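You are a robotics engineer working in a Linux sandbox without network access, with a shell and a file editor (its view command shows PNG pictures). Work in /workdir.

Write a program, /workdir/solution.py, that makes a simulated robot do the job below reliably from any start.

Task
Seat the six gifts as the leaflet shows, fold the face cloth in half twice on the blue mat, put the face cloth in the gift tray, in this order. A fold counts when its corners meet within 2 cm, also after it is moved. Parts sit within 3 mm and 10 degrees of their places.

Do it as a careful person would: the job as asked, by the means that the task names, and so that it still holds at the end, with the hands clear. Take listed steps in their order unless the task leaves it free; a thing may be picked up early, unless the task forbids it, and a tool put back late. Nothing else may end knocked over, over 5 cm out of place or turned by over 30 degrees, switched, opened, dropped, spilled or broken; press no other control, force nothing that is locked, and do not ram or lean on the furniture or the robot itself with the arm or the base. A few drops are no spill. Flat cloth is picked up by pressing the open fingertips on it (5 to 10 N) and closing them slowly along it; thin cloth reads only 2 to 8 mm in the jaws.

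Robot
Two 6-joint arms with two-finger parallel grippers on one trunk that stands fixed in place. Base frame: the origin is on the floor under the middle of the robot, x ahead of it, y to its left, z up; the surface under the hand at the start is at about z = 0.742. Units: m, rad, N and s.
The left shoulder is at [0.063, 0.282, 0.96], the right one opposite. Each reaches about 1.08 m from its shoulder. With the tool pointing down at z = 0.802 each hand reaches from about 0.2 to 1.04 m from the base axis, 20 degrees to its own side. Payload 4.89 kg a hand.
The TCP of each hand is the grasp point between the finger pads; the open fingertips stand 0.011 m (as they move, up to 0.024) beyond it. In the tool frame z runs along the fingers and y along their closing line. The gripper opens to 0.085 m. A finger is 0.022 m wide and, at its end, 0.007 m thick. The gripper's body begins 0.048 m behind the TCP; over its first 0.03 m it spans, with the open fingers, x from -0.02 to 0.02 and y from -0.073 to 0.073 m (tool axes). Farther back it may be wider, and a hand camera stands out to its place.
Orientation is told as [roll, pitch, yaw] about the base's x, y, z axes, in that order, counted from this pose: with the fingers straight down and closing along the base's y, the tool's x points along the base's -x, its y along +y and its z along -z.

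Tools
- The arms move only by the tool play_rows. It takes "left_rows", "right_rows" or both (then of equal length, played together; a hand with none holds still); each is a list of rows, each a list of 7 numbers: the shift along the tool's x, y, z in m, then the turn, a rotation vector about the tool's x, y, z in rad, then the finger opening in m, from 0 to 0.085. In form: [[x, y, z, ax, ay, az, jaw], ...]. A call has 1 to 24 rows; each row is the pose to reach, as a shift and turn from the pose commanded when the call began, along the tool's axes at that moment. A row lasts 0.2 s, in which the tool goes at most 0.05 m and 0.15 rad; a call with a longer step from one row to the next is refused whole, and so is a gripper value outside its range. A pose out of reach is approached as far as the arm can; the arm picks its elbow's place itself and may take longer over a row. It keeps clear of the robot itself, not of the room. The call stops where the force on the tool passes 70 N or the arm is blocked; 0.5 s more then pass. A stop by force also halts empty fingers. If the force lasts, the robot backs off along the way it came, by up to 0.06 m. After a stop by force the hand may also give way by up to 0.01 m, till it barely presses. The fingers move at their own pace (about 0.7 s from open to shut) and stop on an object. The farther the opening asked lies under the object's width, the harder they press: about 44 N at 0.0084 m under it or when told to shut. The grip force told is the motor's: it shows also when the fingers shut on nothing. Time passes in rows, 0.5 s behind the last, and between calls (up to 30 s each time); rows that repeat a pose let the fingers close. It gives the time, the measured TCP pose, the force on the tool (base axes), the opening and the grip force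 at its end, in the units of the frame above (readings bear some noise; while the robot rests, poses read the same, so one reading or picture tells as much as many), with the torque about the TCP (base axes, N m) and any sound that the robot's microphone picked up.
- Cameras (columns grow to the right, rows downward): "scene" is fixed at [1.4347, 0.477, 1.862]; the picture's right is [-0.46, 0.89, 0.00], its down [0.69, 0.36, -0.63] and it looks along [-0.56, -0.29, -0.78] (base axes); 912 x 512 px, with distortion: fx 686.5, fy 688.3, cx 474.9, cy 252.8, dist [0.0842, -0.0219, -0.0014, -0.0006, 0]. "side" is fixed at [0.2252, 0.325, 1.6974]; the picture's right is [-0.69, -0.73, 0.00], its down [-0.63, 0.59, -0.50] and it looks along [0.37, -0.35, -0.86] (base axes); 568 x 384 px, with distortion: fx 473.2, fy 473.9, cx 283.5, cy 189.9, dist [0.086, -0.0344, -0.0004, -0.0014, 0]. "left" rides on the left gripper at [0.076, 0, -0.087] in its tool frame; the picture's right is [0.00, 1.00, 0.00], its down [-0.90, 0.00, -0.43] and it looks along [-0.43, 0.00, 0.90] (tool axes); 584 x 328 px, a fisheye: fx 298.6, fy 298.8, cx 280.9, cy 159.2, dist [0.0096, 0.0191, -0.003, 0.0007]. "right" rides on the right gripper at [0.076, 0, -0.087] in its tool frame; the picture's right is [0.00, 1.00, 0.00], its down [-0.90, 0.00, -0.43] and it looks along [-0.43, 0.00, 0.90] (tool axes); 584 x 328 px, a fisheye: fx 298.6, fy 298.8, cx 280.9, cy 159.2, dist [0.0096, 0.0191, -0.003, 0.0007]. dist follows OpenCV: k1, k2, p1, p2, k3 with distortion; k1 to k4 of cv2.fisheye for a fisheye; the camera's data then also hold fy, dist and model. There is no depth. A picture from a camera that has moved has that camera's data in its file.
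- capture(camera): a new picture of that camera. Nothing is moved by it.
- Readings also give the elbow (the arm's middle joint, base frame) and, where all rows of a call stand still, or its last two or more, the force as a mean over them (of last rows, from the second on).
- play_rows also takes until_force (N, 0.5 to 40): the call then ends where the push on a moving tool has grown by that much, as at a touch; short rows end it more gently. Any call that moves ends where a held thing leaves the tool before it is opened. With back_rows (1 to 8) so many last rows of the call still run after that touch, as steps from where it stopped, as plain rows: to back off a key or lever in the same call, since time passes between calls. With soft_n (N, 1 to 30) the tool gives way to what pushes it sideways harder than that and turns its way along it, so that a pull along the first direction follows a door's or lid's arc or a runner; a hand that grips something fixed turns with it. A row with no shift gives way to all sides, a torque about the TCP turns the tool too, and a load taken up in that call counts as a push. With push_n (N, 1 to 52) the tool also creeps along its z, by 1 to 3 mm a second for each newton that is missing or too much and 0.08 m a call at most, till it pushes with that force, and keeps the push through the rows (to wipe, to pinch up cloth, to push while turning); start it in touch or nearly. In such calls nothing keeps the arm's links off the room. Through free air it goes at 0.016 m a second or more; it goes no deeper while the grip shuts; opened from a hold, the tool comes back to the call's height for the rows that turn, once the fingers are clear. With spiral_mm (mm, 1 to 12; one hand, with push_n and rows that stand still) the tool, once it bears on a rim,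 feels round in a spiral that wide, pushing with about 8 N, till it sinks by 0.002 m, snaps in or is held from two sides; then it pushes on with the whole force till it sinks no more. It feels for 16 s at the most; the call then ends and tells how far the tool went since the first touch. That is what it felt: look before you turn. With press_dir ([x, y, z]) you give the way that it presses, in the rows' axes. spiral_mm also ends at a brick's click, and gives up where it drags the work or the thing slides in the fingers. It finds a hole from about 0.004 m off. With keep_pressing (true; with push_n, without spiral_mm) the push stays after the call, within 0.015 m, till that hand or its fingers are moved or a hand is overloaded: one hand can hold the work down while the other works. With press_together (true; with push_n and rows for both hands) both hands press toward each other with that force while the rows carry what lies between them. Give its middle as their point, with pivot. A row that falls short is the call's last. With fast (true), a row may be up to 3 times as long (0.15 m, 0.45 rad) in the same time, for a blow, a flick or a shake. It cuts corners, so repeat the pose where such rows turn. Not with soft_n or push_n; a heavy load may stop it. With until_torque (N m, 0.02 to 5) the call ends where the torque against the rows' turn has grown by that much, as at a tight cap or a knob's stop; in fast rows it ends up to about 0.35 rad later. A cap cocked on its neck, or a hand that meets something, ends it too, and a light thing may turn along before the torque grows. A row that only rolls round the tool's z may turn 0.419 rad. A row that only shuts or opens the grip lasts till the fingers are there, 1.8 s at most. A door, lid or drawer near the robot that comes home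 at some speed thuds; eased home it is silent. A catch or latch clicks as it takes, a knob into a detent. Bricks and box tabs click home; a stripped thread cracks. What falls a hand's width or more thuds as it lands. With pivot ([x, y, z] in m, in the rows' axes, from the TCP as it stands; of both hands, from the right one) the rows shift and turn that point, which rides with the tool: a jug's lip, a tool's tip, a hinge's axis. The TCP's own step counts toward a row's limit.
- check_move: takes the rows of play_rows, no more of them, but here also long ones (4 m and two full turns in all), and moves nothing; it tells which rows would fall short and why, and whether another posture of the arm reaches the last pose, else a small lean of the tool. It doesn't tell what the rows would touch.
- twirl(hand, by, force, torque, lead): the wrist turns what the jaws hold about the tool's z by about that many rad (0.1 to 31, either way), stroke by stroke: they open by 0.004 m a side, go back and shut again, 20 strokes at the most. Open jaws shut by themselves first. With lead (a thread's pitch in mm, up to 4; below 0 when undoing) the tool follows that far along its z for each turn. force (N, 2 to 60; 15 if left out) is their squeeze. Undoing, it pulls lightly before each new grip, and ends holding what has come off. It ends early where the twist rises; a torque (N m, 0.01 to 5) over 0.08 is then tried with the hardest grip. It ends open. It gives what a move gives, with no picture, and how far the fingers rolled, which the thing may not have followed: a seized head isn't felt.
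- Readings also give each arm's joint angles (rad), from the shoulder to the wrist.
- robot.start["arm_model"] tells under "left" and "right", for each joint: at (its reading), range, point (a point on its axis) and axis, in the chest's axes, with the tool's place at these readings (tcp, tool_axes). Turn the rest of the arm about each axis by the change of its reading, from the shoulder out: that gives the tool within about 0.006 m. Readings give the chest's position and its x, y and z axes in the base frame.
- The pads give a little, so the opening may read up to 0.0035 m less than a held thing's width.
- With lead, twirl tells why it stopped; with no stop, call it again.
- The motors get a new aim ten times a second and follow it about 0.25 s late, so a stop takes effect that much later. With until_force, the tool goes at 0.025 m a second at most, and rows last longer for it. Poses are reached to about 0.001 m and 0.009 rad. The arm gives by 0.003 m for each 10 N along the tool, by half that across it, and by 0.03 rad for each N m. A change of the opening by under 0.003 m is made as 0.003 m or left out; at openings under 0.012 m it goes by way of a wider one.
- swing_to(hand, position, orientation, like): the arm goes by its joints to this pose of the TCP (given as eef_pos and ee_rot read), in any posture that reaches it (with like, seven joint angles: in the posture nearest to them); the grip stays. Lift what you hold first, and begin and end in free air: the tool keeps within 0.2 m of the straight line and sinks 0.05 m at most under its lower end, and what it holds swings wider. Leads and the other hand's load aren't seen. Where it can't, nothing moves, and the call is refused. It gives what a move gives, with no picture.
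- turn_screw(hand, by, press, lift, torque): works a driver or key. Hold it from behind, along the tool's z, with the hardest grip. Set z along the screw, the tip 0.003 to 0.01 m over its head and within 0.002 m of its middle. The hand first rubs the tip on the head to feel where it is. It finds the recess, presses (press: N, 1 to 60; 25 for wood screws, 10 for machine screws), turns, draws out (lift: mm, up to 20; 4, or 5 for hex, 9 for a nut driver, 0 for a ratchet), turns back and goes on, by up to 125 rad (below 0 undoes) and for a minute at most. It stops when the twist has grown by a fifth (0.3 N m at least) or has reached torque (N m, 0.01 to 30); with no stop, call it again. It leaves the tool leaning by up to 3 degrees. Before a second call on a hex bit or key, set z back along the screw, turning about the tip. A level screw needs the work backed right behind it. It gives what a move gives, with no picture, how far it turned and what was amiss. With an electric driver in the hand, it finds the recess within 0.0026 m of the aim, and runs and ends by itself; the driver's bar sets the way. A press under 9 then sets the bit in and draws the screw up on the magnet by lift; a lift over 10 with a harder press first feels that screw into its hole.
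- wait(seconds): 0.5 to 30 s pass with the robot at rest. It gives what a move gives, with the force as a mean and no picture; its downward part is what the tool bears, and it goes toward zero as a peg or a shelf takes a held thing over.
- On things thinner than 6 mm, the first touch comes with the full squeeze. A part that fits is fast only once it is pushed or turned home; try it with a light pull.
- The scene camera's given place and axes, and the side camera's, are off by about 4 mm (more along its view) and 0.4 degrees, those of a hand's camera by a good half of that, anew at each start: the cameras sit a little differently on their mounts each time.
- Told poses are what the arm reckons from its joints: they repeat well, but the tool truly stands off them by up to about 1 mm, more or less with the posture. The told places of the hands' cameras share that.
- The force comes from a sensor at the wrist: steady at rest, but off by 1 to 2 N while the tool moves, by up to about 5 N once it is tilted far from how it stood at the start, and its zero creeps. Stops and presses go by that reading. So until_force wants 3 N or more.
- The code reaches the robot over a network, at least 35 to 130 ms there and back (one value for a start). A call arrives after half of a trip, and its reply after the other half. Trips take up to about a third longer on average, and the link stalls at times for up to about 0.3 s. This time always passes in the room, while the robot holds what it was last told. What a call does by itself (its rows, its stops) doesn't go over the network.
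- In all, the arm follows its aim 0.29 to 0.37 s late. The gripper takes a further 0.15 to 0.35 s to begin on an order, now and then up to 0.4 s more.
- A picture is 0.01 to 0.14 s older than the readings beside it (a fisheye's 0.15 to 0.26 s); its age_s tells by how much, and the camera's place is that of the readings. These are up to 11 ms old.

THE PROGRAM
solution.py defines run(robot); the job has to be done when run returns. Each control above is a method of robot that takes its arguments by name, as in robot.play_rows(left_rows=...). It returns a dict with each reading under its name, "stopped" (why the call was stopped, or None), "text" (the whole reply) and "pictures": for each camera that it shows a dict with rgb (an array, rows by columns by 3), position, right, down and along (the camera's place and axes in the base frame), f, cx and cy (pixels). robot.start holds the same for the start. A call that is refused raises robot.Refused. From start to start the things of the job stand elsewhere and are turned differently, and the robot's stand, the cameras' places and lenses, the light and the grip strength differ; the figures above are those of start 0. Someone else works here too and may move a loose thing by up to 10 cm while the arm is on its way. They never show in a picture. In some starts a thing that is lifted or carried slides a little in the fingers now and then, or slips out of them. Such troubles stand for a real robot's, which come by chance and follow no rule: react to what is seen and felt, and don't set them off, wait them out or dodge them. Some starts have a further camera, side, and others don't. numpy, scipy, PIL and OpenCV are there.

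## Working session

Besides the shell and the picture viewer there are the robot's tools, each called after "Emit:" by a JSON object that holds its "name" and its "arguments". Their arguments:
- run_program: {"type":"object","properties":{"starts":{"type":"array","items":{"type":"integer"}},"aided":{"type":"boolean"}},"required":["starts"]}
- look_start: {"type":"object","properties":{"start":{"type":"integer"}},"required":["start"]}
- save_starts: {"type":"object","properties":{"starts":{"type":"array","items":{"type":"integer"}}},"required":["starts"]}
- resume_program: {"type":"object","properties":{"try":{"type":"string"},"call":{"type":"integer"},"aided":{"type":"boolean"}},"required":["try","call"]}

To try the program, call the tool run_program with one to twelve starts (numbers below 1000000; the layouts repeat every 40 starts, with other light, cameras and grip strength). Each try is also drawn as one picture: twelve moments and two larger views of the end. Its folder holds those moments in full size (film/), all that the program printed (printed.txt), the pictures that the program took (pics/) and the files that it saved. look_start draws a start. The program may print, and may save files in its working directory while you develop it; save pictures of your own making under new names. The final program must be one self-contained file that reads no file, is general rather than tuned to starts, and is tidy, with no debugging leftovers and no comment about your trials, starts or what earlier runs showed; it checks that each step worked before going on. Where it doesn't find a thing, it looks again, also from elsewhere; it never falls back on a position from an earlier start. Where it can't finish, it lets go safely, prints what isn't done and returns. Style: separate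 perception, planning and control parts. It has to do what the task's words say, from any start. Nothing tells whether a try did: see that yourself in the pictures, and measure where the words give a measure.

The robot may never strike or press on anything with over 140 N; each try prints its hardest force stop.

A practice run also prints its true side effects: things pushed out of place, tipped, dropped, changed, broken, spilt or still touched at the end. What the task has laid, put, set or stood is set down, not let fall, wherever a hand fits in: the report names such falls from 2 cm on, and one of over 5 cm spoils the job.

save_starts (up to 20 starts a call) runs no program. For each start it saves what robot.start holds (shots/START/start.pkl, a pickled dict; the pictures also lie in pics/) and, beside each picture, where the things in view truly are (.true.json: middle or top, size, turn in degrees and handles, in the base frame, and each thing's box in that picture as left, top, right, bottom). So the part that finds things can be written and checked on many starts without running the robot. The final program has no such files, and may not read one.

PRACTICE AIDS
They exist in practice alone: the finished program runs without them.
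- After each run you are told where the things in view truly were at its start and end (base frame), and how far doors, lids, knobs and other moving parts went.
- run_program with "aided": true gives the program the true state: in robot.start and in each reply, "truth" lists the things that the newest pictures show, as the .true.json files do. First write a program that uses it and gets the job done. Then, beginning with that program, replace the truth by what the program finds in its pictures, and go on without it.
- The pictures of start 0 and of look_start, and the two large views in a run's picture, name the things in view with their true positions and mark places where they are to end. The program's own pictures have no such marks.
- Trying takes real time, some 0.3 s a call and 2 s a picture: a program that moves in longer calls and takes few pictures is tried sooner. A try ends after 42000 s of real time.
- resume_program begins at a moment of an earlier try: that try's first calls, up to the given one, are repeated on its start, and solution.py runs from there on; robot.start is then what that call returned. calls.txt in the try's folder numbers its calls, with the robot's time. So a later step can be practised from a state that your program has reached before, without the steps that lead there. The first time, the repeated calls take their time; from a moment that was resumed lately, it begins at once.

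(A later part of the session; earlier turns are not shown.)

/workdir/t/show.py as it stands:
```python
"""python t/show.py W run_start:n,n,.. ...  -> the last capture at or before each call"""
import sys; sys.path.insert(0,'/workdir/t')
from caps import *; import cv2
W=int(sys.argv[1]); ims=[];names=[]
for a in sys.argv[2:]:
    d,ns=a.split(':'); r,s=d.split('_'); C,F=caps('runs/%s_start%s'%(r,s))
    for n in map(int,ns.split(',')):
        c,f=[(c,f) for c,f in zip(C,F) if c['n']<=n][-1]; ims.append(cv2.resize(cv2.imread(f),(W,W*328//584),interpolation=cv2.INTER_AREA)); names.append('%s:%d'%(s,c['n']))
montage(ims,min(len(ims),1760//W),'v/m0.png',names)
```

Emit:
{"name": "run_program", "arguments": {"starts": [435,428,489,490,492,494,501,502,505,509,515,517], "aided": true}}

```text
start 435: the program ran to its end; ended at 1202 s after 503 calls; force stops 0; side effects: none; picture: runs/063_start435/film.png
truly, at the start (base frame, m): gift tray middle [0.405, 0.053, 0.759], turned -179.0 degrees; face cream jar middle [0.514, -0.156, 0.76], turned 119.0 degrees; serum bottle middle [0.621, -0.057, 0.754], turned -76.0 degrees; eye cream pot middle [0.672, 0.129, 0.756], turned -152.0 degrees; lip balm pot middle [0.703, -0.064, 0.756], turned -141.0 degrees; guest soap middle [0.61, -0.142, 0.754], turned 59.0 degrees; guest soap middle [0.587, 0.064, 0.754], turned -61.0 degrees; face cloth middle [0.83, 0.131, 0.765], its own corners [[0.914, 0.144, 0.745], [0.793, 0.098, 0.748], [0.711, 0.092, 0.745], [0.864, 0.099, 0.777]], 28% lying open; blue mat top [0.629, 0.028, 0.742], turned -175.0 degrees; gift tray top [0.406, 0.0, 0.746], turned -179.0 degrees; gift leaflet middle [0.693, -0.314, 0.873], turned -171.0 degrees
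truly, at the end (base frame, m): gift tray middle [0.401, 0.054, 0.759], turned 179.0 degrees; face cream jar middle [0.472, 0.141, 0.784], turned 89.0 degrees; serum bottle middle [0.417, 0.143, 0.778], turned 179.0 degrees; eye cream pot middle [0.371, 0.118, 0.78], turned -153.0 degrees; lip balm pot middle [0.372, 0.169, 0.78], turned -140.0 degrees; guest soap middle [0.325, 0.119, 0.778], turned -1.0 degrees; guest soap middle [0.326, 0.168, 0.778], turned -1.0 degrees; face cloth middle [0.39, 0.001, 0.76], its own corners [[0.452, 0.052, 0.75], [0.453, 0.051, 0.766], [0.445, 0.067, 0.759], [0.45, 0.064, 0.754]], 27% lying open; blue mat top [0.629, 0.028, 0.742], turned -175.0 degrees; gift tray top [0.4, 0.001, 0.746], turned 179.0 degrees
truly, parts that move: mailer right inner wall turns from 90 (shut) to 0 (open) degrees: 0 at the start, 0 to 0 on the way, 0 at the end; mailer right wall top turns from 90 (shut) to 0 (open) degrees: 0 at the start, 0 to 0 on the way, 0 at the end; mailer right outer wall turns from 90 (shut) to 0 (open) degrees: -0 at the start, -0 to -0 on the way, -0 at the end; mailer right front ear turns from 90 (shut) to 0 (open) degrees: -0 at the start, -0 to -0 on the way, -0 at the end; mailer right back ear turns from 90 (shut) to 0 (open) degrees: 0 at the start, 0 to 0 on the way, 0 at the end; mailer right lid wing turns from 90 (shut) to 0 (open) degrees: 0 at the start, 0 to 0 on the way, 0 at the end
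Done: the six gifts are seated, and the face cloth lies folded twice in the tray.

start 428: the program ran to its end; ended at 1129 s after 462 calls; force stops 0; side effects: none; picture: runs/063_start428/film.png
truly, at the start (base frame, m): gift tray middle [0.394, -0.163, 0.759], turned 176.0 degrees; face cream jar middle [0.607, 0.041, 0.76], turned -123.0 degrees; serum bottle middle [0.626, -0.073, 0.754], turned 33.0 degrees; eye cream pot middle [0.696, -0.131, 0.756], turned 144.0 degrees; lip balm pot middle [0.653, -0.202, 0.756], turned 110.0 degrees; guest soap middle [0.588, -0.151, 0.754], turned -124.0 degrees; guest soap middle [0.735, 0.045, 0.754], turned -17.0 degrees; face cloth middle [0.892, -0.152, 0.768], its own corners [[0.96, -0.117, 0.745], [0.848, -0.168, 0.748], [0.778, -0.185, 0.745], [0.932, -0.207, 0.745]], 23% lying open; blue mat top [0.638, -0.138, 0.742], turned 177.0 degrees; gift tray top [0.39, -0.216, 0.746], turned 176.0 degrees; gift leaflet middle [0.563, -0.474, 0.873], turned 174.0 degrees; boxed perfume middle [0.763, -0.735, 0.925], turned 94.0 degrees
truly, at the end (base frame, m): gift tray middle [0.398, -0.159, 0.759], turned 175.0 degrees; face cream jar middle [0.474, -0.077, 0.784], turned -126.0 degrees; serum bottle middle [0.42, -0.073, 0.778], turned 176.0 degrees; eye cream pot middle [0.372, -0.095, 0.78], turned 141.0 degrees; lip balm pot middle [0.376, -0.044, 0.78], turned 107.0 degrees; guest soap middle [0.327, -0.09, 0.778], turned 176.0 degrees; guest soap middle [0.33, -0.04, 0.778], turned -4.0 degrees; face cloth middle [0.388, -0.208, 0.761], its own corners [[0.447, -0.273, 0.749], [0.444, -0.276, 0.756], [0.432, -0.274, 0.765], [0.428, -0.272, 0.749]], 25% lying open; blue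 mat top [0.638, -0.138, 0.742], turned 177.0 degrees; gift tray top [0.394, -0.212, 0.746], turned 175.0 degrees; gift leaflet middle [0.563, -0.474, 0.873], turned 174.0 degrees
truly, parts that move: mailer right inner wall turns from 90 (shut) to 0 (open) degrees: 0 at the start, 0 to 0 on the way, 0 at the end; mailer right wall top turns from 90 (shut) to 0 (open) degrees: 0 at the start, 0 to 0 on the way, 0 at the end; mailer right outer wall turns from 90 (shut) to 0 (open) degrees: -0 at the start, -0 to -0 on the way, -0 at the end; mailer right front ear turns from 90 (shut) to 0 (open) degrees: -0 at the start, -0 to -0 on the way, -0 at the end; mailer right back ear turns from 90 (shut) to 0 (open) degrees: 0 at the start, 0 to 0 on the way, 0 at the end; mailer right lid wing turns from 90 (shut) to 0 (open) degrees: 0 at the start, 0 to 0 on the way, 0 at the end
Done: the six gifts are seated, and the face cloth lies folded twice in the tray.

start 489: the program ran to its end; ended at 867 s after 337 calls; force stops 0; side effects: none; picture: runs/063_start489/film.png
truly, at the start (base frame, m): gift tray middle [0.388, -0.255, 0.759], turned -169.0 degrees; face cream jar middle [0.57, -0.236, 0.76], turned 121.0 degrees; serum bottle middle [0.677, -0.272, 0.754], turned -20.0 degrees; eye cream pot middle [0.665, -0.17, 0.756], turned 137.0 degrees; lip balm pot middle [0.567, -0.435, 0.756], turned 41.0 degrees; guest soap middle [0.712, -0.357, 0.754], turned -18.0 degrees; guest soap middle [0.589, -0.358, 0.754], turned 156.0 degrees; face cloth middle [0.861, -0.187, 0.767], its own corners [[0.896, -0.123, 0.745], [0.842, -0.235, 0.747], [0.804, -0.292, 0.745], [0.921, -0.187, 0.776]], 24% lying open; blue mat top [0.629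, -0.273, 0.742], turned -174.0 degrees; gift tray top [0.398, -0.307, 0.746], turned -169.0 degrees; gift leaflet middle [0.66, -0.608, 0.873], turned -174.0 degrees
truly, at the end (base frame, m): gift tray middle [0.392, -0.25, 0.759], turned -169.0 degrees; face cream jar middle [0.442, -0.149, 0.784], turned 133.0 degrees; serum bottle middle [0.39, -0.16, 0.778], turned -169.0 degrees; eye cream pot middle [0.349, -0.194, 0.78], turned 147.0 degrees; lip balm pot middle [0.339, -0.144, 0.78], turned 52.0 degrees; guest soap middle [0.305, -0.204, 0.778], turned 12.0 degrees; guest soap middle [0.295, -0.155, 0.778], turned -168.0 degrees; face cloth middle [0.402, -0.302, 0.761], its own corners [[0.458, -0.249, 0.767], [0.455, -0.242, 0.749], [0.454, -0.234, 0.754], [0.454, -0.235, 0.762]], 25% lying open; blue mat top [0.629, -0.273, 0.742], turned -174.0 degrees; gift tray top [0.403, -0.302, 0.746], turned -169.0 degrees
truly, parts that move: mailer right inner wall turns from 90 (shut) to 0 (open) degrees: 0 at the start, 0 to 0 on the way, 0 at the end; mailer right wall top turns from 90 (shut) to 0 (open) degrees: 0 at the start, 0 to 0 on the way, 0 at the end; mailer right lid wing turns from 90 (shut) to 0 (open) degrees: 0 at the start, 0 to 0 on the way, 0 at the end; mailer right back ear turns from 90 (shut) to 0 (open) degrees: 0 at the start, 0 to 0 on the way, 0 at the end; mailer right outer wall turns from 90 (shut) to 0 (open) degrees: -0 at the start, -0 to -0 on the way, -0 at the end
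Done: the six gifts are seated, and the face cloth lies folded twice in the tray.

start 490: the program ran to its end; ended at 662 s after 280 calls; force stops 0; side effects: none; picture: runs/063_start490/film.png
truly, at the start (base frame, m): gift tray middle [0.46, -0.222, 0.759], turned 170.0 degrees; face cream jar middle [0.688, -0.452, 0.76], turned 178.0 degrees; serum bottle middle [0.646, -0.182, 0.754], turned 110.0 degrees; eye cream pot middle [0.636, -0.101, 0.756], turned 70.0 degrees; lip balm pot middle [0.679, -0.302, 0.756], turned 89.0 degrees; guest soap middle [0.578, -0.447, 0.754], turned -135.0 degrees; guest soap middle [0.572, -0.019, 0.754], turned -33.0 degrees; face cloth middle [0.9, -0.325, 0.766], its own corners [[0.96, -0.298, 0.745], [0.855, -0.349, 0.746], [0.799, -0.379, 0.745], [0.945, -0.369, 0.78]], 24% lying open; blue mat top [0.662, -0.254, 0.742], turned 169.0 degrees; gift tray top [0.451, -0.274, 0.746], turned 170.0 degrees; gift leaflet middle [0.507, -0.583, 0.873], turned 170.0 degrees
truly, at the end (base frame, m): gift tray middle [0.462, -0.225, 0.759], turned 171.0 degrees; face cream jar middle [0.545, -0.149, 0.784], turned -162.0 degrees; serum bottle middle [0.49, -0.141, 0.778], turned 170.0 degrees; eye cream pot middle [0.441, -0.157, 0.78], turned 61.0 degrees; lip balm pot middle [0.45, -0.107, 0.78], turned 80.0 degrees; guest soap middle [0.397, -0.15, 0.778], turned 171.0 degrees; guest soap middle [0.405, -0.1, 0.778], turned -9.0 degrees; face cloth middle [0.449, -0.273, 0.759], its own corners [[0.501, -0.344, 0.754], [0.493, -0.342, 0.749], [0.485, -0.344, 0.768], [0.498, -0.347, 0.759]], 26% lying open; blue mat top [0.662, -0.254, 0.742], turned 169.0 degrees; gift tray top [0.453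, -0.277, 0.746], turned 171.0 degrees; gift leaflet middle [0.507, -0.583, 0.873], turned 170.0 degrees
truly, parts that move: mailer right inner wall turns from 90 (shut) to 0 (open) degrees: 0 at the start, 0 to 0 on the way, 0 at the end; mailer right wall top turns from 90 (shut) to 0 (open) degrees: 0 at the start, 0 to 0 on the way, 0 at the end; mailer right back ear turns from 90 (shut) to 0 (open) degrees: 0 at the start, 0 to 0 on the way, 0 at the end; mailer right lid wing turns from 90 (shut) to 0 (open) degrees: 0 at the start, 0 to 0 on the way, 0 at the end; mailer right outer wall turns from 90 (shut) to 0 (open) degrees: -0 at the start, -0 to -0 on the way, -0 at the end
Done: the six gifts are seated, and the face cloth lies folded twice in the tray.

start 492: the program ran to its end; ended at 640 s after 274 calls; force stops 0; side effects: none; picture: runs/063_start492/film.png
truly, at the start (base frame, m): gift tray middle [0.441, 0.103, 0.759], turned -176.0 degrees; face cream jar middle [0.655, 0.274, 0.76], turned -22.0 degrees; serum bottle middle [0.76, -0.015, 0.754], turned -12.0 degrees; eye cream pot middle [0.484, 0.313, 0.756], turned 114.0 degrees; lip balm pot middle [0.618, 0.107, 0.756], turned 166.0 degrees; guest soap middle [0.687, -0.028, 0.754], turned 65.0 degrees; guest soap middle [0.616, 0.177, 0.754], turned -180.0 degrees; face cloth middle [0.893, 0.249, 0.771], its own corners [[0.947, 0.3, 0.745], [0.865, 0.208, 0.747], [0.814, 0.17, 0.745], [0.953, 0.222, 0.759]], 23% lying open; blue mat top [0.669, 0.142, 0.742], turned -169.0 degrees; gift tray top [0.445, 0.05, 0.746], turned -176.0 degrees; gift leaflet middle [0.672, -0.212, 0.873], turned -172.0 degrees
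truly, at the end (base frame, m): gift tray middle [0.441, 0.106, 0.759], turned -177.0 degrees; face cream jar middle [0.506, 0.197, 0.784], turned -19.0 degrees; serum bottle middle [0.451, 0.195, 0.778], turned -177.0 degrees; eye cream pot middle [0.407, 0.167, 0.78], turned 119.0 degrees; lip balm pot middle [0.404, 0.217, 0.78], turned 169.0 degrees; guest soap middle [0.361, 0.165, 0.778], turned 3.0 degrees; guest soap middle [0.358, 0.215, 0.778], turned -177.0 degrees; face cloth middle [0.443, 0.047, 0.764], its own corners [[0.376, 0.104, 0.759], [0.384, 0.103, 0.767], [0.383, 0.094, 0.75], [0.376, 0.099, 0.754]], 25% lying open; blue mat top [0.669, 0.142, 0.742], turned -169.0 degrees; gift tray top [0.444, 0.053, 0.746], turned -177.0 degrees
truly, parts that move: mailer right inner wall turns from 90 (shut) to 0 (open) degrees: 0 at the start, 0 to 0 on the way, 0 at the end; mailer right wall top turns from 90 (shut) to 0 (open) degrees: 0 at the start, 0 to 0 on the way, 0 at the end
Done: the six gifts are seated, and the face cloth lies folded twice in the tray.

start 494: the program ran to its end; ended at 669 s after 269 calls; force stops 1, the hardest at 70 N; side effects: none; picture: runs/063_start494/film.png
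truly, at the start (base frame, m): gift tray middle [0.395, 0.107, 0.759], turned -168.0 degrees; face cream jar middle [0.674, 0.092, 0.76], turned 0.0 degrees; serum bottle middle [0.631, -0.028, 0.754], turned 125.0 degrees; eye cream pot middle [0.684, 0.263, 0.756], turned -96.0 degrees; lip balm pot middle [0.537, 0.196, 0.756], turned 37.0 degrees; guest soap middle [0.572, 0.114, 0.754], turned 72.0 degrees; guest soap middle [0.584, 0.038, 0.754], turned -81.0 degrees; face cloth middle [0.829, 0.216, 0.768], its own corners [[0.879, 0.283, 0.745], [0.805, 0.181, 0.746], [0.756, 0.132, 0.745], [0.894, 0.197, 0.75]], 23% lying open; blue mat top [0.636, 0.124, 0.742], turned -168.0 degrees; gift tray top [0.406, 0.055, 0.746], turned -168.0 degrees; gift leaflet middle [0.603, -0.23, 0.873], turned -172.0 degrees; boxed perfume middle [0.911, -0.42, 0.925], turned 109.0 degrees; boxed perfume middle [0.983, -0.403, 0.925], turned 106.0 degrees; boxed perfume middle [0.926, -0.491, 0.925], turned 106.0 degrees
truly, at the end (base frame, m): gift tray middle [0.399, 0.108, 0.759], turned -170.0 degrees; face cream jar middle [0.452, 0.207, 0.784], turned 10.0 degrees; serum bottle middle [0.399, 0.197, 0.778], turned -170.0 degrees; eye cream pot middle [0.358, 0.165, 0.78], turned -87.0 degrees; lip balm pot middle [0.349, 0.215, 0.78], turned 48.0 degrees; guest soap middle [0.313, 0.158, 0.778], turned 10.0 degrees; guest soap middle [0.303, 0.207, 0.778], turned -170.0 degrees; face cloth middle [0.4, 0.053, 0.763], its own corners [[0.447, 0.128, 0.76], [0.45, 0.113, 0.767], [0.449, 0.115, 0.749], [0.448, 0.126, 0.753]], 25% lying open; blue mat top [0.636, 0.124, 0.742], turned -168.0 degrees; gift tray top [0.408, 0.056, 0.746], turned -170.0 degrees
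truly, parts that move: mailer right inner wall turns from 90 (shut) to 0 (open) degrees: 0 at the start, 0 to 0 on the way, 0 at the end; mailer right wall top turns from 90 (shut) to 0 (open) degrees: 0 at the start, 0 to 0 on the way, 0 at the end; mailer right outer wall turns from 90 (shut) to 0 (open) degrees: -0 at the start, -0 to -0 on the way, -0 at the end; mailer right back ear turns from 90 (shut) to 0 (open) degrees: 0 at the start, 0 to 0 on the way, 0 at the end; mailer right front ear turns from 90 (shut) to 0 (open) degrees: -0 at the start, -0 to -0 on the way, -0 at the end
Done: the six gifts are seated, and the face cloth lies folded twice in the tray.

start 501: the program ran to its end; ended at 1135 s after 474 calls; force stops 0; side effects: none; picture: runs/063_start501/film.png
truly, at the start (base frame, m): gift tray middle [0.474, 0.128, 0.759], turned -172.0 degrees; face cream jar middle [0.642, 0.124, 0.76], turned 35.0 degrees; serum bottle middle [0.702, 0.203, 0.754], turned 105.0 degrees; eye cream pot middle [0.725, 0.031, 0.756], turned -51.0 degrees; lip balm pot middle [0.771, -0.05, 0.756], turned 130.0 degrees; guest soap middle [0.606, -0.092, 0.754], turned -54.0 degrees; guest soap middle [0.664, 0.271, 0.754], turned 163.0 degrees; face cloth middle [0.936, 0.085, 0.767], its own corners [[0.985, 0.148, 0.745], [0.906, 0.051, 0.746], [0.859, 0.008, 0.745], [0.999, 0.05, 0.745]], 22% lying open; blue mat top [0.684, 0.1, 0.742], turned -177.0 degrees; gift tray top [0.482, 0.076, 0.746], turned -172.0 degrees; gift leaflet middle [0.618, -0.249, 0.873], turned -178.0 degrees
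truly, at the end (base frame, m): gift tray middle [0.475, 0.131, 0.759], turned -172.0 degrees; face cream jar middle [0.531, 0.229, 0.784], turned 40.0 degrees; serum bottle middle [0.477, 0.222, 0.778], turned -172.0 degrees; eye cream pot middle [0.435, 0.189, 0.78], turned -39.0 degrees; lip balm pot middle [0.427, 0.24, 0.78], turned 168.0 degrees; guest soap middle [0.389, 0.182, 0.778], turned 8.0 degrees; guest soap middle [0.382, 0.232, 0.778], turned -171.0 degrees; face cloth middle [0.478, 0.085, 0.761], its own corners [[0.55, 0.037, 0.753], [0.54, 0.039, 0.749], [0.537, 0.033, 0.769], [0.551, 0.031, 0.757]], 26% lying open; blue mat top [0.684, 0.1, 0.742], turned -177.0 degrees; gift tray top [0.483, 0.079, 0.746], turned -172.0 degrees
truly, parts that move: mailer right inner wall turns from 90 (shut) to 0 (open) degrees: 0 at the start, 0 to 0 on the way, 0 at the end; mailer right wall top turns from 90 (shut) to 0 (open) degrees: 0 at the start, 0 to 0 on the way, 0 at the end; mailer right front ear turns from 90 (shut) to 0 (open) degrees: -0 at the start, -0 to -0 on the way, -0 at the end; mailer right outer wall turns from 90 (shut) to 0 (open) degrees: -0 at the start, -0 to -0 on the way, -0 at the end; mailer right back ear turns from 90 (shut) to 0 (open) degrees: 0 at the start, 0 to 0 on the way, 0 at the end
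Done: the six gifts are seated, and the face cloth lies folded twice in the tray.

start 502: the program ran to its end; ended at 4169 s after 1606 calls; force stops 0; side effects: none; picture: runs/063_start502/film.png
truly, at the start (base frame, m): gift tray middle [0.53, 0.16, 0.759], turned -174.0 degrees; face cream jar middle [0.712, 0.023, 0.76], turned -157.0 degrees; serum bottle middle [0.761, 0.113, 0.754], turned -89.0 degrees; eye cream pot middle [0.796, 0.178, 0.756], turned -131.0 degrees; lip balm pot middle [0.787, 0.266, 0.756], turned -9.0 degrees; guest soap middle [0.723, 0.175, 0.754], turned -17.0 degrees; guest soap middle [0.69, 0.272, 0.754], turned -59.0 degrees; face cloth middle [0.998, 0.188, 0.767], its own corners [[1.053, 0.247, 0.745], [0.967, 0.157, 0.747], [0.916, 0.114, 0.745], [1.059, 0.165, 0.753]], 22% lying open; blue mat top [0.785, 0.13, 0.742], turned -172.0 degrees; gift tray top [0.536, 0.107, 0.746], turned -174.0 degrees; gift leaflet middle [0.776, -0.201, 0.873], turned -172.0 degrees
truly, at the end (base frame, m): gift tray middle [0.529, 0.156, 0.759], turned -176.0 degrees; face cream jar middle [0.592, 0.249, 0.784], turned -150.0 degrees; serum bottle middle [0.538, 0.244, 0.778], turned -176.0 degrees; eye cream pot middle [0.493, 0.216, 0.78], turned -127.0 degrees; lip balm pot middle [0.49, 0.267, 0.78], turned -5.0 degrees; guest soap middle [0.448, 0.213, 0.778], turned 5.0 degrees; guest soap middle [0.444, 0.264, 0.778], turned 4.0 degrees; face cloth middle [0.525, 0.104, 0.761], its own corners [[0.593, 0.047, 0.76], [0.593, 0.054, 0.755], [0.588, 0.056, 0.749], [0.586, 0.05, 0.766]], 26% lying open; blue mat top [0.785, 0.13, 0.742], turned -172.0 degrees; gift tray top [0.533, 0.103, 0.746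], turned -176.0 degrees
truly, parts that move: mailer right inner wall turns from 90 (shut) to 0 (open) degrees: 0 at the start, 0 to 0 on the way, 0 at the end; mailer right wall top turns from 90 (shut) to 0 (open) degrees: 0 at the start, 0 to 0 on the way, 0 at the end; mailer right outer wall turns from 90 (shut) to 0 (open) degrees: -0 at the start, -0 to -0 on the way, -0 at the end; mailer right front ear turns from 90 (shut) to 0 (open) degrees: -0 at the start, -0 to -0 on the way, -0 at the end
Done: the six gifts are seated, and the face cloth lies folded twice in the tray.

start 505: the program ran to its end; ended at 2541 s after 1114 calls; force stops 0; side effects: none; picture: runs/063_start505/film.png
truly, at the start (base frame, m): gift tray middle [0.544, -0.136, 0.759], turned -10.0 degrees; face cream jar middle [0.722, -0.134, 0.76], turned -15.0 degrees; serum bottle middle [0.87, -0.116, 0.754], turned 129.0 degrees; eye cream pot middle [0.806, -0.263, 0.756], turned 47.0 degrees; lip balm pot middle [0.739, 0.004, 0.756], turned 23.0 degrees; guest soap middle [0.876, -0.381, 0.754], turned 38.0 degrees; guest soap middle [0.707, -0.363, 0.754], turned -161.0 degrees; face cloth middle [1.012, -0.178, 0.769], its own corners [[1.08, -0.142, 0.745], [0.971, -0.2, 0.748], [0.911, -0.217, 0.745], [1.057, -0.225, 0.745]], 21% lying open; blue mat top [0.783, -0.187, 0.742], turned 174.0 degrees; gift tray top [0.553, -0.083, 0.746], turned -10.0 degrees; gift leaflet middle [0.651, -0.513, 0.873], turned 171.0 degrees; boxed perfume middle [0.873, -0.79, 0.925], turned 91.0 degrees
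truly, at the end (base frame, m): gift tray middle [0.544, -0.136, 0.759], turned -10.0 degrees; face cream jar middle [0.46, -0.21, 0.784], turned -25.0 degrees; serum bottle middle [0.514, -0.219, 0.778], turned -10.0 degrees; eye cream pot middle [0.565, -0.204, 0.78], turned 37.0 degrees; lip balm pot middle [0.557, -0.253, 0.78], turned 14.0 degrees; guest soap middle [0.61, -0.21, 0.778], turned -10.0 degrees; guest soap middle [0.798, -0.396, 0.754], turned -165.0 degrees; face cloth middle [1.012, -0.178, 0.769], its own corners [[1.08, -0.142, 0.745], [0.971, -0.2, 0.748], [0.911, -0.217, 0.745], [1.057, -0.225, 0.745]], 21% lying open; blue mat top [0.783, -0.187, 0.742], turned 174.0 degrees; gift tray top [0.553, -0.083, 0.746], turned -10.0 degrees
Stopped: not every gift could be seated.
Not done: the sea salt soap is not seated.
Not done: the face cloth does not lie folded twice in the tray.

start 509: the program ran to its end; ended at 971 s after 396 calls; force stops 0; side effects: none; picture: runs/063_start509/film.png
truly, at the start (base frame, m): gift tray middle [0.402, -0.085, 0.759], turned -172.0 degrees; face cream jar middle [0.61, 0.016, 0.76], turned 19.0 degrees; serum bottle middle [0.492, 0.136, 0.754], turned -78.0 degrees; eye cream pot middle [0.655, -0.073, 0.756], turned 106.0 degrees; lip balm pot middle [0.588, -0.115, 0.756], turned -57.0 degrees; guest soap middle [0.626, -0.221, 0.754], turned -58.0 degrees; guest soap middle [0.4, 0.125, 0.754], turned -132.0 degrees; face cloth middle [0.881, -0.038, 0.767], its own corners [[0.947, 0.0, 0.745], [0.843, -0.067, 0.746], [0.774, -0.092, 0.745], [0.931, -0.086, 0.76]], 24% lying open; blue mat top [0.642, -0.045, 0.742], turned -178.0 degrees; gift tray top [0.409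, -0.137, 0.746], turned -172.0 degrees; gift leaflet middle [0.522, -0.397, 0.873], turned 179.0 degrees; boxed perfume middle [0.81, -0.631, 0.925], turned 98.0 degrees; boxed perfume middle [0.884, -0.628, 0.925], turned 96.0 degrees; boxed perfume middle [0.812, -0.704, 0.925], turned 95.0 degrees
truly, at the end (base frame, m): gift tray middle [0.4, -0.088, 0.759], turned -177.0 degrees; face cream jar middle [0.465, 0.003, 0.784], turned 23.0 degrees; serum bottle middle [0.411, 0.001, 0.778], turned -177.0 degrees; eye cream pot middle [0.365, -0.027, 0.78], turned 114.0 degrees; lip balm pot middle [0.363, 0.023, 0.78], turned -56.0 degrees; guest soap middle [0.32, -0.031, 0.778], turned 3.0 degrees; guest soap middle [0.317, 0.02, 0.778], turned -176.0 degrees; face cloth middle [0.396, -0.139, 0.761], its own corners [[0.461, -0.183, 0.773], [0.465, -0.194, 0.759], [0.464, -0.193, 0.751], [0.455, -0.182, 0.751]], 26% lying open; blue mat top [0.642, -0.045, 0.742], turned -178.0 degrees; gift tray top [0.403, -0.141, 0.746], turned -177.0 degrees; gift leaflet middle [0.522, -0.397, 0.873], turned 179.0 degrees
truly, parts that move: mailer right inner wall turns from 90 (shut) to 0 (open) degrees: 0 at the start, 0 to 0 on the way, 0 at the end; mailer right wall top turns from 90 (shut) to 0 (open) degrees: 0 at the start, 0 to 0 on the way, 0 at the end; mailer right outer wall turns from 90 (shut) to 0 (open) degrees: -0 at the start, -0 to -0 on the way, -0 at the end; mailer right front ear turns from 90 (shut) to 0 (open) degrees: -0 at the start, -0 to -0 on the way, -0 at the end
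Done: the six gifts are seated, and the face cloth lies folded twice in the tray.

start 515: the program ran to its end; ended at 992 s after 387 calls; force stops 0; side effects: none; picture: runs/063_start515/film.png
truly, at the start (base frame, m): gift tray middle [0.405, 0.053, 0.759], turned -179.0 degrees; face cream jar middle [0.514, -0.156, 0.76], turned 119.0 degrees; serum bottle middle [0.621, -0.057, 0.754], turned -76.0 degrees; eye cream pot middle [0.672, 0.129, 0.756], turned -152.0 degrees; lip balm pot middle [0.703, -0.064, 0.756], turned -141.0 degrees; guest soap middle [0.61, -0.142, 0.754], turned 59.0 degrees; guest soap middle [0.587, 0.064, 0.754], turned -61.0 degrees; face cloth middle [0.83, 0.131, 0.765], its own corners [[0.914, 0.144, 0.745], [0.793, 0.098, 0.748], [0.711, 0.092, 0.745], [0.864, 0.099, 0.777]], 28% lying open; blue mat top [0.629, 0.028, 0.742], turned -175.0 degrees; gift tray top [0.406, 0.0, 0.746], turned -179.0 degrees; gift leaflet middle [0.693, -0.314, 0.873], turned -171.0 degrees; boxed perfume middle [0.836, -0.545, 0.925], turned 102.0 degrees
truly, at the end (base frame, m): gift tray middle [0.401, 0.059, 0.759], turned 178.0 degrees; face cream jar middle [0.474, 0.143, 0.784], turned 135.0 degrees; serum bottle middle [0.42, 0.145, 0.778], turned 178.0 degrees; eye cream pot middle [0.373, 0.123, 0.78], turned -153.0 degrees; lip balm pot middle [0.375, 0.174, 0.78], turned -141.0 degrees; guest soap middle [0.327, 0.126, 0.778], turned -2.0 degrees; guest soap middle [0.329, 0.174, 0.778], turned -2.0 degrees; face cloth middle [0.391, 0.005, 0.763], its own corners [[0.452, 0.074, 0.756], [0.448, 0.062, 0.754], [0.445, 0.06, 0.749], [0.452, 0.061, 0.771]], 25% lying open; blue mat top [0.629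, 0.028, 0.742], turned -175.0 degrees; gift tray top [0.399, 0.006, 0.746], turned 178.0 degrees
truly, parts that move: mailer right inner wall turns from 90 (shut) to 0 (open) degrees: 0 at the start, 0 to 0 on the way, 0 at the end; mailer right wall top turns from 90 (shut) to 0 (open) degrees: 0 at the start, 0 to 0 on the way, 0 at the end; mailer right outer wall turns from 90 (shut) to 0 (open) degrees: -0 at the start, -0 to -0 on the way, -0 at the end; mailer right front ear turns from 90 (shut) to 0 (open) degrees: -0 at the start, -0 to -0 on the way, -0 at the end
Done: the six gifts are seated, and the face cloth lies folded twice in the tray.

start 517: the program ran to its end; ended at 1094 s after 448 calls; force stops 0; side effects: none; picture: runs/063_start517/film.png
truly, at the start (base frame, m): gift tray middle [0.41, -0.108, 0.759], turned -173.0 degrees; face cream jar middle [0.708, 0.088, 0.76], turned 14.0 degrees; serum bottle middle [0.615, -0.007, 0.754], turned 147.0 degrees; eye cream pot middle [0.704, -0.153, 0.756], turned 177.0 degrees; lip balm pot middle [0.574, -0.166, 0.756], turned 142.0 degrees; guest soap middle [0.787, -0.211, 0.754], turned -67.0 degrees; guest soap middle [0.597, 0.075, 0.754], turned 142.0 degrees; face cloth middle [0.809, -0.105, 0.768], its own corners [[0.856, -0.041, 0.745], [0.787, -0.146, 0.748], [0.746, -0.202, 0.745], [0.871, -0.12, 0.764]], 24% lying open; blue mat top [0.658, -0.09, 0.742], turned -178.0 degrees; gift tray top [0.416, -0.16, 0.746], turned -173.0 degrees; gift leaflet middle [0.609, -0.439, 0.873], turned 180.0 degrees
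truly, at the end (base frame, m): gift tray middle [0.414, -0.108, 0.759], turned -174.0 degrees; face cream jar middle [0.473, -0.013, 0.784], turned 17.0 degrees; serum bottle middle [0.419, -0.019, 0.778], turned -173.0 degrees; eye cream pot middle [0.375, -0.048, 0.78], turned -177.0 degrees; lip balm pot middle [0.37, 0.002, 0.78], turned 150.0 degrees; guest soap middle [0.331, -0.054, 0.778], turned 6.0 degrees; guest soap middle [0.325, -0.004, 0.778], turned -174.0 degrees; face cloth middle [0.41, -0.16, 0.761], its own corners [[0.471, -0.207, 0.749], [0.476, -0.217, 0.753], [0.482, -0.215, 0.76], [0.474, -0.204, 0.769]], 26% lying open; blue mat top [0.658, -0.09, 0.742], turned -178.0 degrees; gift tray top [0.42, -0.16, 0.746], turned -174.0 degrees; gift leaflet middle [0.609, -0.439, 0.873], turned 180.0 degrees
truly, parts that move: mailer right inner wall turns from 90 (shut) to 0 (open) degrees: 0 at the start, 0 to 0 on the way, 0 at the end; mailer right wall top turns from 90 (shut) to 0 (open) degrees: 0 at the start, 0 to 0 on the way, 0 at the end; mailer right outer wall turns from 90 (shut) to 0 (open) degrees: -0 at the start, -0 to -0 on the way, -0 at the end; mailer right front ear turns from 90 (shut) to 0 (open) degrees: -0 at the start, -0 to -0 on the way, -0 at the end
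Done: the six gifts are seated, and the face cloth lies folded twice in the tray.
```

```bash
cd /workdir; grep -v "mount" runs/063_start505/log.txt | sed -n 14,50p | cut -c1-200; echo ...; grep "!!" runs/063_start505/log.txt | sed 's/^[^]]*\]//' | sort | uniq -c; echo; grep -B4 -A3 STOP runs/063_start494/log.txt | cut -c1-250; grep -c "fell short\|refused\|blocked\|free way\|in the way" runs/063*/log.txt
```

```text
[90 t196]    touch -0.1 [-0.4  0.1  1.1]
[94 t201]    seated err [-1.1 -0.2] 0deg foot 0.766 tilt 0
[96 t205] sea salt soap right [ 4.712 -0.2    0.     0.02 ]  err [-0.3  0.2] -0deg foot 0.742 tilt 0
[99 t210] seat !! the sea salt soap is not in the fingers [(0.0851, 0.1), (0.024, 0.0)]
[113 t237]   LIE sea s 0.40 at [ 78 -64] 36 tilt 0 / 0 err 1
[122 t263]   LIE sea s 0.41 at [ 78 -63] 36 tilt 0 / 0 err 1
[142 t309]   LIE sea s 0.82 at [ 294 -214] 12 tilt 0 / 0 err 2
[144 t316] approach !! the sea salt soap is not where it was
[157 t342]   LIE sea s 0.40 at [ 77 -63] 36 tilt 0 / 0 err 1
[177 t388]   LIE sea s 0.81 at [ 294 -213] 13 tilt 0 / 0 err 2
[179 t395] approach !! the sea salt soap is not where it was
[193 t422]   LIE sea s 0.41 at [ 78 -64] 36 tilt 0 / 0 err 1
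[202 t449]   LIE sea s 0.42 at [ 78 -62] 36 tilt 0 / 0 err 1
[222 t494]   LIE sea s 0.82 at [ 294 -214] 13 tilt 0 / 0 err 1
[224 t502] approach !! the sea salt soap is not where it was
[238 t529]   LIE sea s 0.40 at [ 78 -63] 36 tilt 0 / 0 err 1
[258 t573]   LIE sea s 0.82 at [ 294 -213] 12 tilt 0 / 0 err 2
[260 t580] approach !! the sea salt soap is not where it was
[274 t607]   LIE sea s 0.40 at [ 78 -63] 36 tilt 0 / 0 err 1
[283 t632]   LIE sea s 0.42 at [ 78 -62] 36 tilt 0 / 0 err 1
[303 t677]   LIE sea s 0.82 at [ 294 -213] 12 tilt 0 / 0 err 1
[305 t684] approach !! the sea salt soap is not where it was
[319 t711]   LIE sea s 0.40 at [ 79 -63] 36 tilt 0 / 0 err 0
[339 t756]   LIE sea s 0.82 at [ 294 -214] 13 tilt 0 / 0 err 1
[341 t764] approach !! the sea salt soap is not where it was
[355 t791]   LIE sea s 0.41 at [ 78 -63] 36 tilt 0 / 0 err 1
[364 t816]   LIE sea s 0.42 at [ 78 -63] 36 tilt 0 / 0 err 1
[384 t860]   LIE sea s 0.83 at [ 294 -213] 12 tilt 0 / 0 err 1
[386 t867] approach !! the sea salt soap is not where it was
[393 t879] CHECK 5 ['err [ -9.1 -49.5] 0deg foot 0.766 tilt 0']
[404 t904]   LIE sea s 0.40 at [ 78 -63] 36 tilt 0 / 0 err 1
[413 t930]   LIE sea s 0.41 at [ 78 -63] 36 tilt 0 / 0 err 1
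[433 t974]   LIE sea s 0.82 at [ 294 -214] 12 tilt 0 / 0 err 1
[435 t980] approach !! the sea salt soap is not where it was
[449 t1007]   LIE sea s 0.40 at [ 78 -63] 36 tilt 0 / 0 err 0
[458 t1033]   LIE sea s 0.42 at [ 78 -63] 36 tilt 0 / 0 err 0
[478 t1076]   LIE sea s 0.82 at [ 294 -213] 12 tilt 0 / 0 err 1
...
     23  approach !! the sea salt soap is not where it was
      1  seat !! the sea salt soap is not in the fingers [(0.0851, 0.1), (0.024, 0.0)]

[63 t143]    seated err [ 0.3 -0.1] 0deg foot 0.766 tilt 0
[63 t143] mount left [ 1.5  3.   1.7 -4.3  3.2 -0. ] tray [0.3958 0.1065 3.3533] [[0.395, 0.107, 0.759]]
[65 t145] lip balm pot left [1.571 0.    3.142 0.02 ]  err [-0.7 -0.4] 0deg foot 0.742 tilt 0
[73 t162]    touch 7.0 [-0.1  0.   0.1]
[74 t176] STOP stopped in row 3 (left hand): the force on the tool passed its limit at 70 N (the readings are from after the stop); the commanded pose is now the measured one
[74 t176]    spiral ["left joints allow a turn about the tool's z of: [5.061, -0.873]", 'the left tool went since the first touch: [0.005, 0.0013, -0.0028]'] [  4.7   1.3 -10. ]
[78 t181]    seated err [-0.1  0.5] 0deg foot 0.766 tilt 0
[78 t181] mount right [-0.5  0.2 -0.2 -0.4  2.3 -1.5] tray [0.3979 0.1076 3.3234] [[0.397, 0.108, 0.759]]
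runs/063_start428/log.txt:0
runs/063_start435/log.txt:0
runs/063_start489/log.txt:0
runs/063_start490/log.txt:0
runs/063_start492/log.txt:0
runs/063_start494/log.txt:0
runs/063_start501/log.txt:0
runs/063_start502/log.txt:0
runs/063_start505/log.txt:0
runs/063_start509/log.txt:0
runs/063_start515/log.txt:0
runs/063_start517/log.txt:0
```

```bash
cd /workdir && python t/show.py 584 063_505:96,144,179; sed -n 150,420p src/20_see.py
```

```text
class Chart:
    """A grid on a level plane, onto which pictures are drawn as if seen from straight above."""

    def __init__(self, pose, size, cell):
        self.pose, self.cell = np.asarray(pose, float), cell
        self.half = np.round(np.asarray(size) / 2 / cell).astype(int)
        columns, rows = (np.arange(2 * h + 1) for h in self.half)
        self.points = self.place(np.stack(np.meshgrid(columns, rows), -1))

    def place(self, cells):
        return to_world(self.pose, (np.asarray(cells) - self.half) * self.cell)

    def cells(self, points):
        return to_local(self.pose, points) / self.cell + self.half

    def index(self, points):
        """The rows and columns of the cells that are nearest to points."""
        cells = np.clip(self.cells(points) + 0.5, 0, 2 * self.half).astype(int)
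        return cells[..., 1], cells[..., 0]

    def draw(self, view, colours, z):
        pixels = view.project(at_height(self.points, z))
        return {colour: sample(view.mask(colour), pixels) for colour in colours}

    def cover(self, layer, polygon, angle):
        """For each cell: the layer's sum under the polygon put there, as an area."""
        corners = turned(polygon, angle - self.pose[2]) / self.cell
        reach = np.ceil(np.abs(corners).max(0)).astype(int)
        fine = np.zeros(4 * (2 * reach[::-1] + 1), np.float32)
        cv2.fillConvexPoly(fine, np.round((corners + reach) * 4 + 1.5).astype(np.int32), 1.0)
        kernel = cv2.resize(fine, None, fx=0.25, fy=0.25, interpolation=cv2.INTER_AREA)
        kernel *= area(polygon) / kernel.sum()
        return cv2.filter2D(layer, -1, kernel, borderType=cv2.BORDER_CONSTANT)

    def best(self, score, angles):
        """The pose with the highest score, where score(angle) rates every cell."""
        found = []
        for angle in angles:
            _, top, _, cell = cv2.minMaxLoc(score(angle))
            found.append((top, np.array([*self.place(cell), angle])))
        return max(found, key=lambda f: f[0])

    def search(self, score, period, step):
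        if not period:
            return self.best(score, [0.0])
        _, pose = self.best(score, np.arange(0, period, step))
        return self.best(score, pose[2] + np.linspace(-0.8, 0.8, 9) * step)


def area(polygon):
    return cv2.contourArea(np.asarray(polygon, np.float32))


def find_mat(views):
    chart = Chart((0.75, 0.0, 0.0), (1.5, 2.0), 0.005)
    layers = [chart.draw(view, ("mat", "seen"), TABLE) for view in views]
    blue, seen = (np.max([layer[k] for layer in layers], 0) for k in ("mat", "seen"))
    votes = 1.6 * blue - 0.6 * seen
    score, pose = chart.search(lambda a: chart.cover(votes, centred_box(MAT), a), np.pi, 0.05)
    return pose if score > 0.3 * MAT.prod() else None


def find_tray(view, mat, earlier=None):
    """A score from 0 to 1 and the tray's rough pose, turned about as it was earlier."""
    chart = Chart(mat, MAT + 0.2, 0.003)
    layer = chart.draw(view, ("purple", "cream", "mat"), INSERT_TOP)
    insert, compartment = box(*INSERT), box(*COMPARTMENT)

    def score(angle):
        if earlier is not None and np.cos(angle - earlier[2]) < 0:
            return np.zeros_like(layer["mat"])
        purple = chart.cover(layer["purple"] - layer["mat"], insert, angle) / area(insert)
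        cream = chart.cover(layer["cream"] - layer["mat"], compartment, angle) / area(compartment)
        return purple * (0.75 + 0.25 * cream)

    return chart.search(score, 2 * np.pi, 0.1)


def leaflet_side(views, mat):
    """At which long side of the mat the leaflet stands: 1 for the mat's +y, or -1."""
    rim, outward = along_outline(box(-0.5, 0.5, 0, 1), 0.1)
    spots = np.stack([rim - 0.04 * outward, rim + 0.04 * outward])
    flat, z = spots * [LEAFLET_WIDTH, LEAFLET_DEPTH], TABLE + spots[..., 1] * LEAFLET_HEIGHT
    guesses = list(itertools.product((1, -1), np.arange(-0.2, 0.21, 0.015),
                                     np.arange(-0.01, 0.051, 0.01), np.arange(-0.09, 0.091, 0.03)))
    points = np.array([
        at_height(to_world(mat, side * to_world(np.array([x, MAT[1] / 2 + gap, twist]), flat)), z)
        for side, x, gap, twist in guesses])
    scores = np.zeros(len(guesses))
    for view in views:
        pixels = view.project(points).reshape(len(guesses), -1, 2)
        paper = view.mask("white") * np.clip(view.tone[..., 2], 0, 0.6)
        bright, seen = (sample(image, pixels).reshape(len(guesses), 2, -1)
                        for image in (paper, view.clear))
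        scores += (np.clip(bright[:, 0] - bright[:, 1], -0.2, 0.2) * seen.min(1)).mean(1)
    return guesses[scores.argmax()][0]


def top_outline(gift, margin=0.0):
    if not gift.period:
        return disc(gift.width + 2 * margin)
    return centred_box(np.array([gift.width, gift.length]) + 2 * margin)


def band_outline(gift, band):
    _, width, start, end = band
    return box(-width / 2, width / 2, start, end) if gift.period else disc(width)


def find_gift(view, gift, chart, foot, allowed):
    """Match the colours of the gift's top; gives a score from 0 to 1 and the pose."""
    own = {band[0] for band in gift.bands}
    layer = chart.draw(view, own | {"seen"}, foot + gift.height)
    alike = np.max([layer[colour] for colour in own] + [0.6 * (1 - layer["seen"])], 0)
    inner, outer = top_outline(gift, 0.003), top_outline(gift, 0.011)

    def score(angle):
        shares = [chart.cover(layer[band[0]], band_outline(gift, band), angle)
                  / area(band_outline(gift, band)) for band in gift.bands]
        around = chart.cover(alike, outer, angle) - chart.cover(alike, inner, angle)
        inside = np.prod(np.clip(shares, 0, 1), 0) ** (1 / len(shares))
        return np.float32(allowed * inside * (1 - around / (area(outer) - area(inner))))

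    return chart.search(score, gift.period, 0.2)


Edge = namedtuple("Edge", "points normals z colour")


def trace_edge(view, edge, pose, span):
    """Look for a modelled edge along its normals.

    Gives the pixels found, the normals in the picture, which points are in view and which of
    those show an edge.
    """
    steps = np.linspace(-span, span, 2 * int(span / 0.00025) + 1)
    lines = edge.points[:, None] + edge.normals[:, None] * steps[:, None]
    pixels = view.project(at_height(to_world(pose, lines), edge.z))
    fall = -ndimage.gaussian_filter1d(sample(view.contrast(edge.colour), pixels), 2.5, order=1)
    peak = np.clip(fall.argmax(1), 1, len(steps) - 2)
    rows = np.arange(len(peak))
    before, top, after = (fall[rows, peak + k] for k in (-1, 0, 1))
    across = (pixels[rows, peak + 1] - pixels[rows, peak - 1]) / 2
    fraction = np.clip((after - before) / np.maximum(2 * (2 * top - before - after), 1e-9), -1, 1)
    in_view = sample(view.clear, pixels).min(1) > 0.99
    found = pixels[rows, peak] + fraction[:, None] * across
    return found, unit(across), in_view, in_view & (top > 0.012)


def fit_edges(shots, pose, spans, fit_mount=False):
    """Refine a pose, and if asked the camera's mount, so that modelled edges meet those seen.

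    shots are pairs of a view and an edge. Gives the pose, the mount, and for each shot how many
    points agree with the fit and how many are in view.
    """
    guess = np.concatenate([pose, shots[0][0].mount])
    doubt = np.array([0.02, 0.02, 0.3] + [0.0015] * 3 + [0.002] * 3)[:9 if fit_mount else 3]
    change = np.zeros(len(doubt))

    def state(change):
        return guess + np.pad(change * doubt, (0, 9 - len(doubt)))

    def misses(change):
        q = state(change)
        return [((view.project(at_height(to_world(q, edge.points), edge.z), q[3:]) - found)
                 * across).sum(1)[shown]
                for (view, edge), (found, across, _, shown) in zip(shots, traces)]

    def costs(change):
        miss, scale = np.concatenate(misses(change)), span / 0.0025
        return np.concatenate([np.sign(miss) * scale * np.log1p((miss / scale) ** 2) ** 0.5, change])

    for span in spans:
        for view, _ in shots:
            view.mount = state(change)[3:]
        traces = [trace_edge(view, edge, state(change), span) for view, edge in shots]
        change = least_squares(costs, change, max_nfev=30).x
    counts = [((np.abs(miss) < 1.3).sum(), trace[2].sum())
              for miss, trace in zip(misses(change), traces)]
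    return state(change)[:3], state(change)[3:], np.array(counts)


def tray_shots(view, tray):
    """The insert's outline (its inner side's foot, if that shows) and the tray's far rims."""
    camera, shots = to_local(tray, view.origin), []
    for outline, colour, top in ((box(*INSERT), "purple", INSERT_TOP),
                                 (centred_box(TRAY), "cream", TRAY_RIM)):
        points, normals = along_outline(outline, 0.004, 0.004)
        facing = ((camera - points) * normals).sum(1) > 0
        for outward in ((0, -1), (1, 0), (0, 1), (-1, 0)):
            side = (normals @ outward > 0.5) & ~(facing & (colour == "cream"))
            z = TRAY_FLOOR if outward == (0, 1) and facing[side].any() else top
            shots.append((view, Edge(points[side], normals[side], z, colour)))
    return [(view, edge) for view, edge in shots if len(edge.points)]


def measure_tray(view, tray):
    """The tray's exact pose from a close view, or None if it is not about where it was."""
    shots = tray_shots(view, tray)
    pose, _, counts = fit_edges(shots, tray, (0.008, 0.004, 0.002))
    ends = np.array([abs(edge.normals[0, 0]) > 0.5 for _, edge in shots])
    chart = Chart(pose, (0.4, 0.5), 0.003)
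    purple = chart.draw(view, ["purple"], INSERT_TOP)["purple"]
    x, y = np.moveaxis(to_local(pose, chart.points), -1, 0)
    stray = (np.abs(x) > INSERT[1] + 0.006) | (y < INSERT[2] - 0.006) | (y > INSERT[3] + 0.025)
    agrees = all(agreeing >= max(10, 0.35 * in_view)
                 for agreeing, in_view in (counts[ends].sum(0), counts[~ends].sum(0)))
    return pose if agrees and purple[stray].sum() < 0.1 * purple.sum() else None


def gift_edges(gift, pose, foot, camera):
    """The edges of a gift's top, less those whose side shows behind them."""
    edges, top = [], foot + gift.height
    for band in gift.bands:
        points, normals = along_outline(band_outline(gift, band), 0.0015, 0.002 * bool(gift.period))
        slant = ((to_local(pose, camera) - points) * normals).sum(1) / (camera[2] - top)
        inner = box_distance(np.zeros(3), (gift.width, gift.length), points + 0.002 * normals) < 0
        keep = (slant < 0.05) | (inner & bool(gift.period))
        edges.append(Edge(points[keep], normals[keep], top, band[0]))
    return edges


def measure_gift(view, gift, spot):
    """The gift's exact spot from a close view, or None if its top does not show there."""
    edges = gift_edges(gift, spot.pose, spot.foot, view.origin)
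    pose, _, counts = fit_edges([(view, edge) for edge in edges], spot.pose, (0.005, 0.003, 0.002))
    agreeing, in_view = counts.sum(0)
    return Spot(pose, spot.foot) if agreeing > max(10, 0.3 * in_view) else None


def sits_in(views, gift, pocket):
    """Whether a gift is down in its pocket; views from two sides also tell its height."""
    chart = Chart(pocket.pose, (0.13, 0.13), 0.001)
    rows, offsets = [(0, 0, 0.05)], [0.0]
    rim = at_height(to_world(pocket.pose, along_outline(top_outline(gift), 0.005)[0]), pocket.foot + gift.height)
    shown = [sample(view.clear, view.project(rim)[None]).mean() for view in views]
    for view in itertools.compress(views, np.array(shown) > min(0.9, max(shown, default=1) - 0.01)):
        score, _ = find_gift(view, gift, chart, pocket.foot, norm(chart.points - pocket.pose[:2]) < 0.004)
        spot = measure_gift(view, gift, pocket) if score > 0.2 else None
        if spot is None:
            continue
        if gift.period and abs(wrap(spot.pose[2] - pocket.pose[2], gift.period)) > np.radians(8):
            return False
        ray = at_height(spot.pose, pocket.foot + gift.height) - view.origin
        rows += [(1, 0, -ray[0] / ray[2]), (0, 1, -ray[1] / ray[2])]
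        offsets += list(spot.pose[:2] - pocket.pose[:2])
    miss = np.linalg.lstsq(np.array(rows), np.array(offsets), rcond=None)[0]
    return len(rows) > 1 and norm(miss[:2]) < 0.0027 and miss[2] < 0.004


def spot_gift(view, gift, chart, tray):
    """A score from 0 to 1 and the likeliest spot of a gift that stands on the table."""
    score, pose = find_gift(view, gift, chart, TABLE, box_distance(tray, TRAY, chart.points) > 0)
    return score, Spot(pose, TABLE)
```

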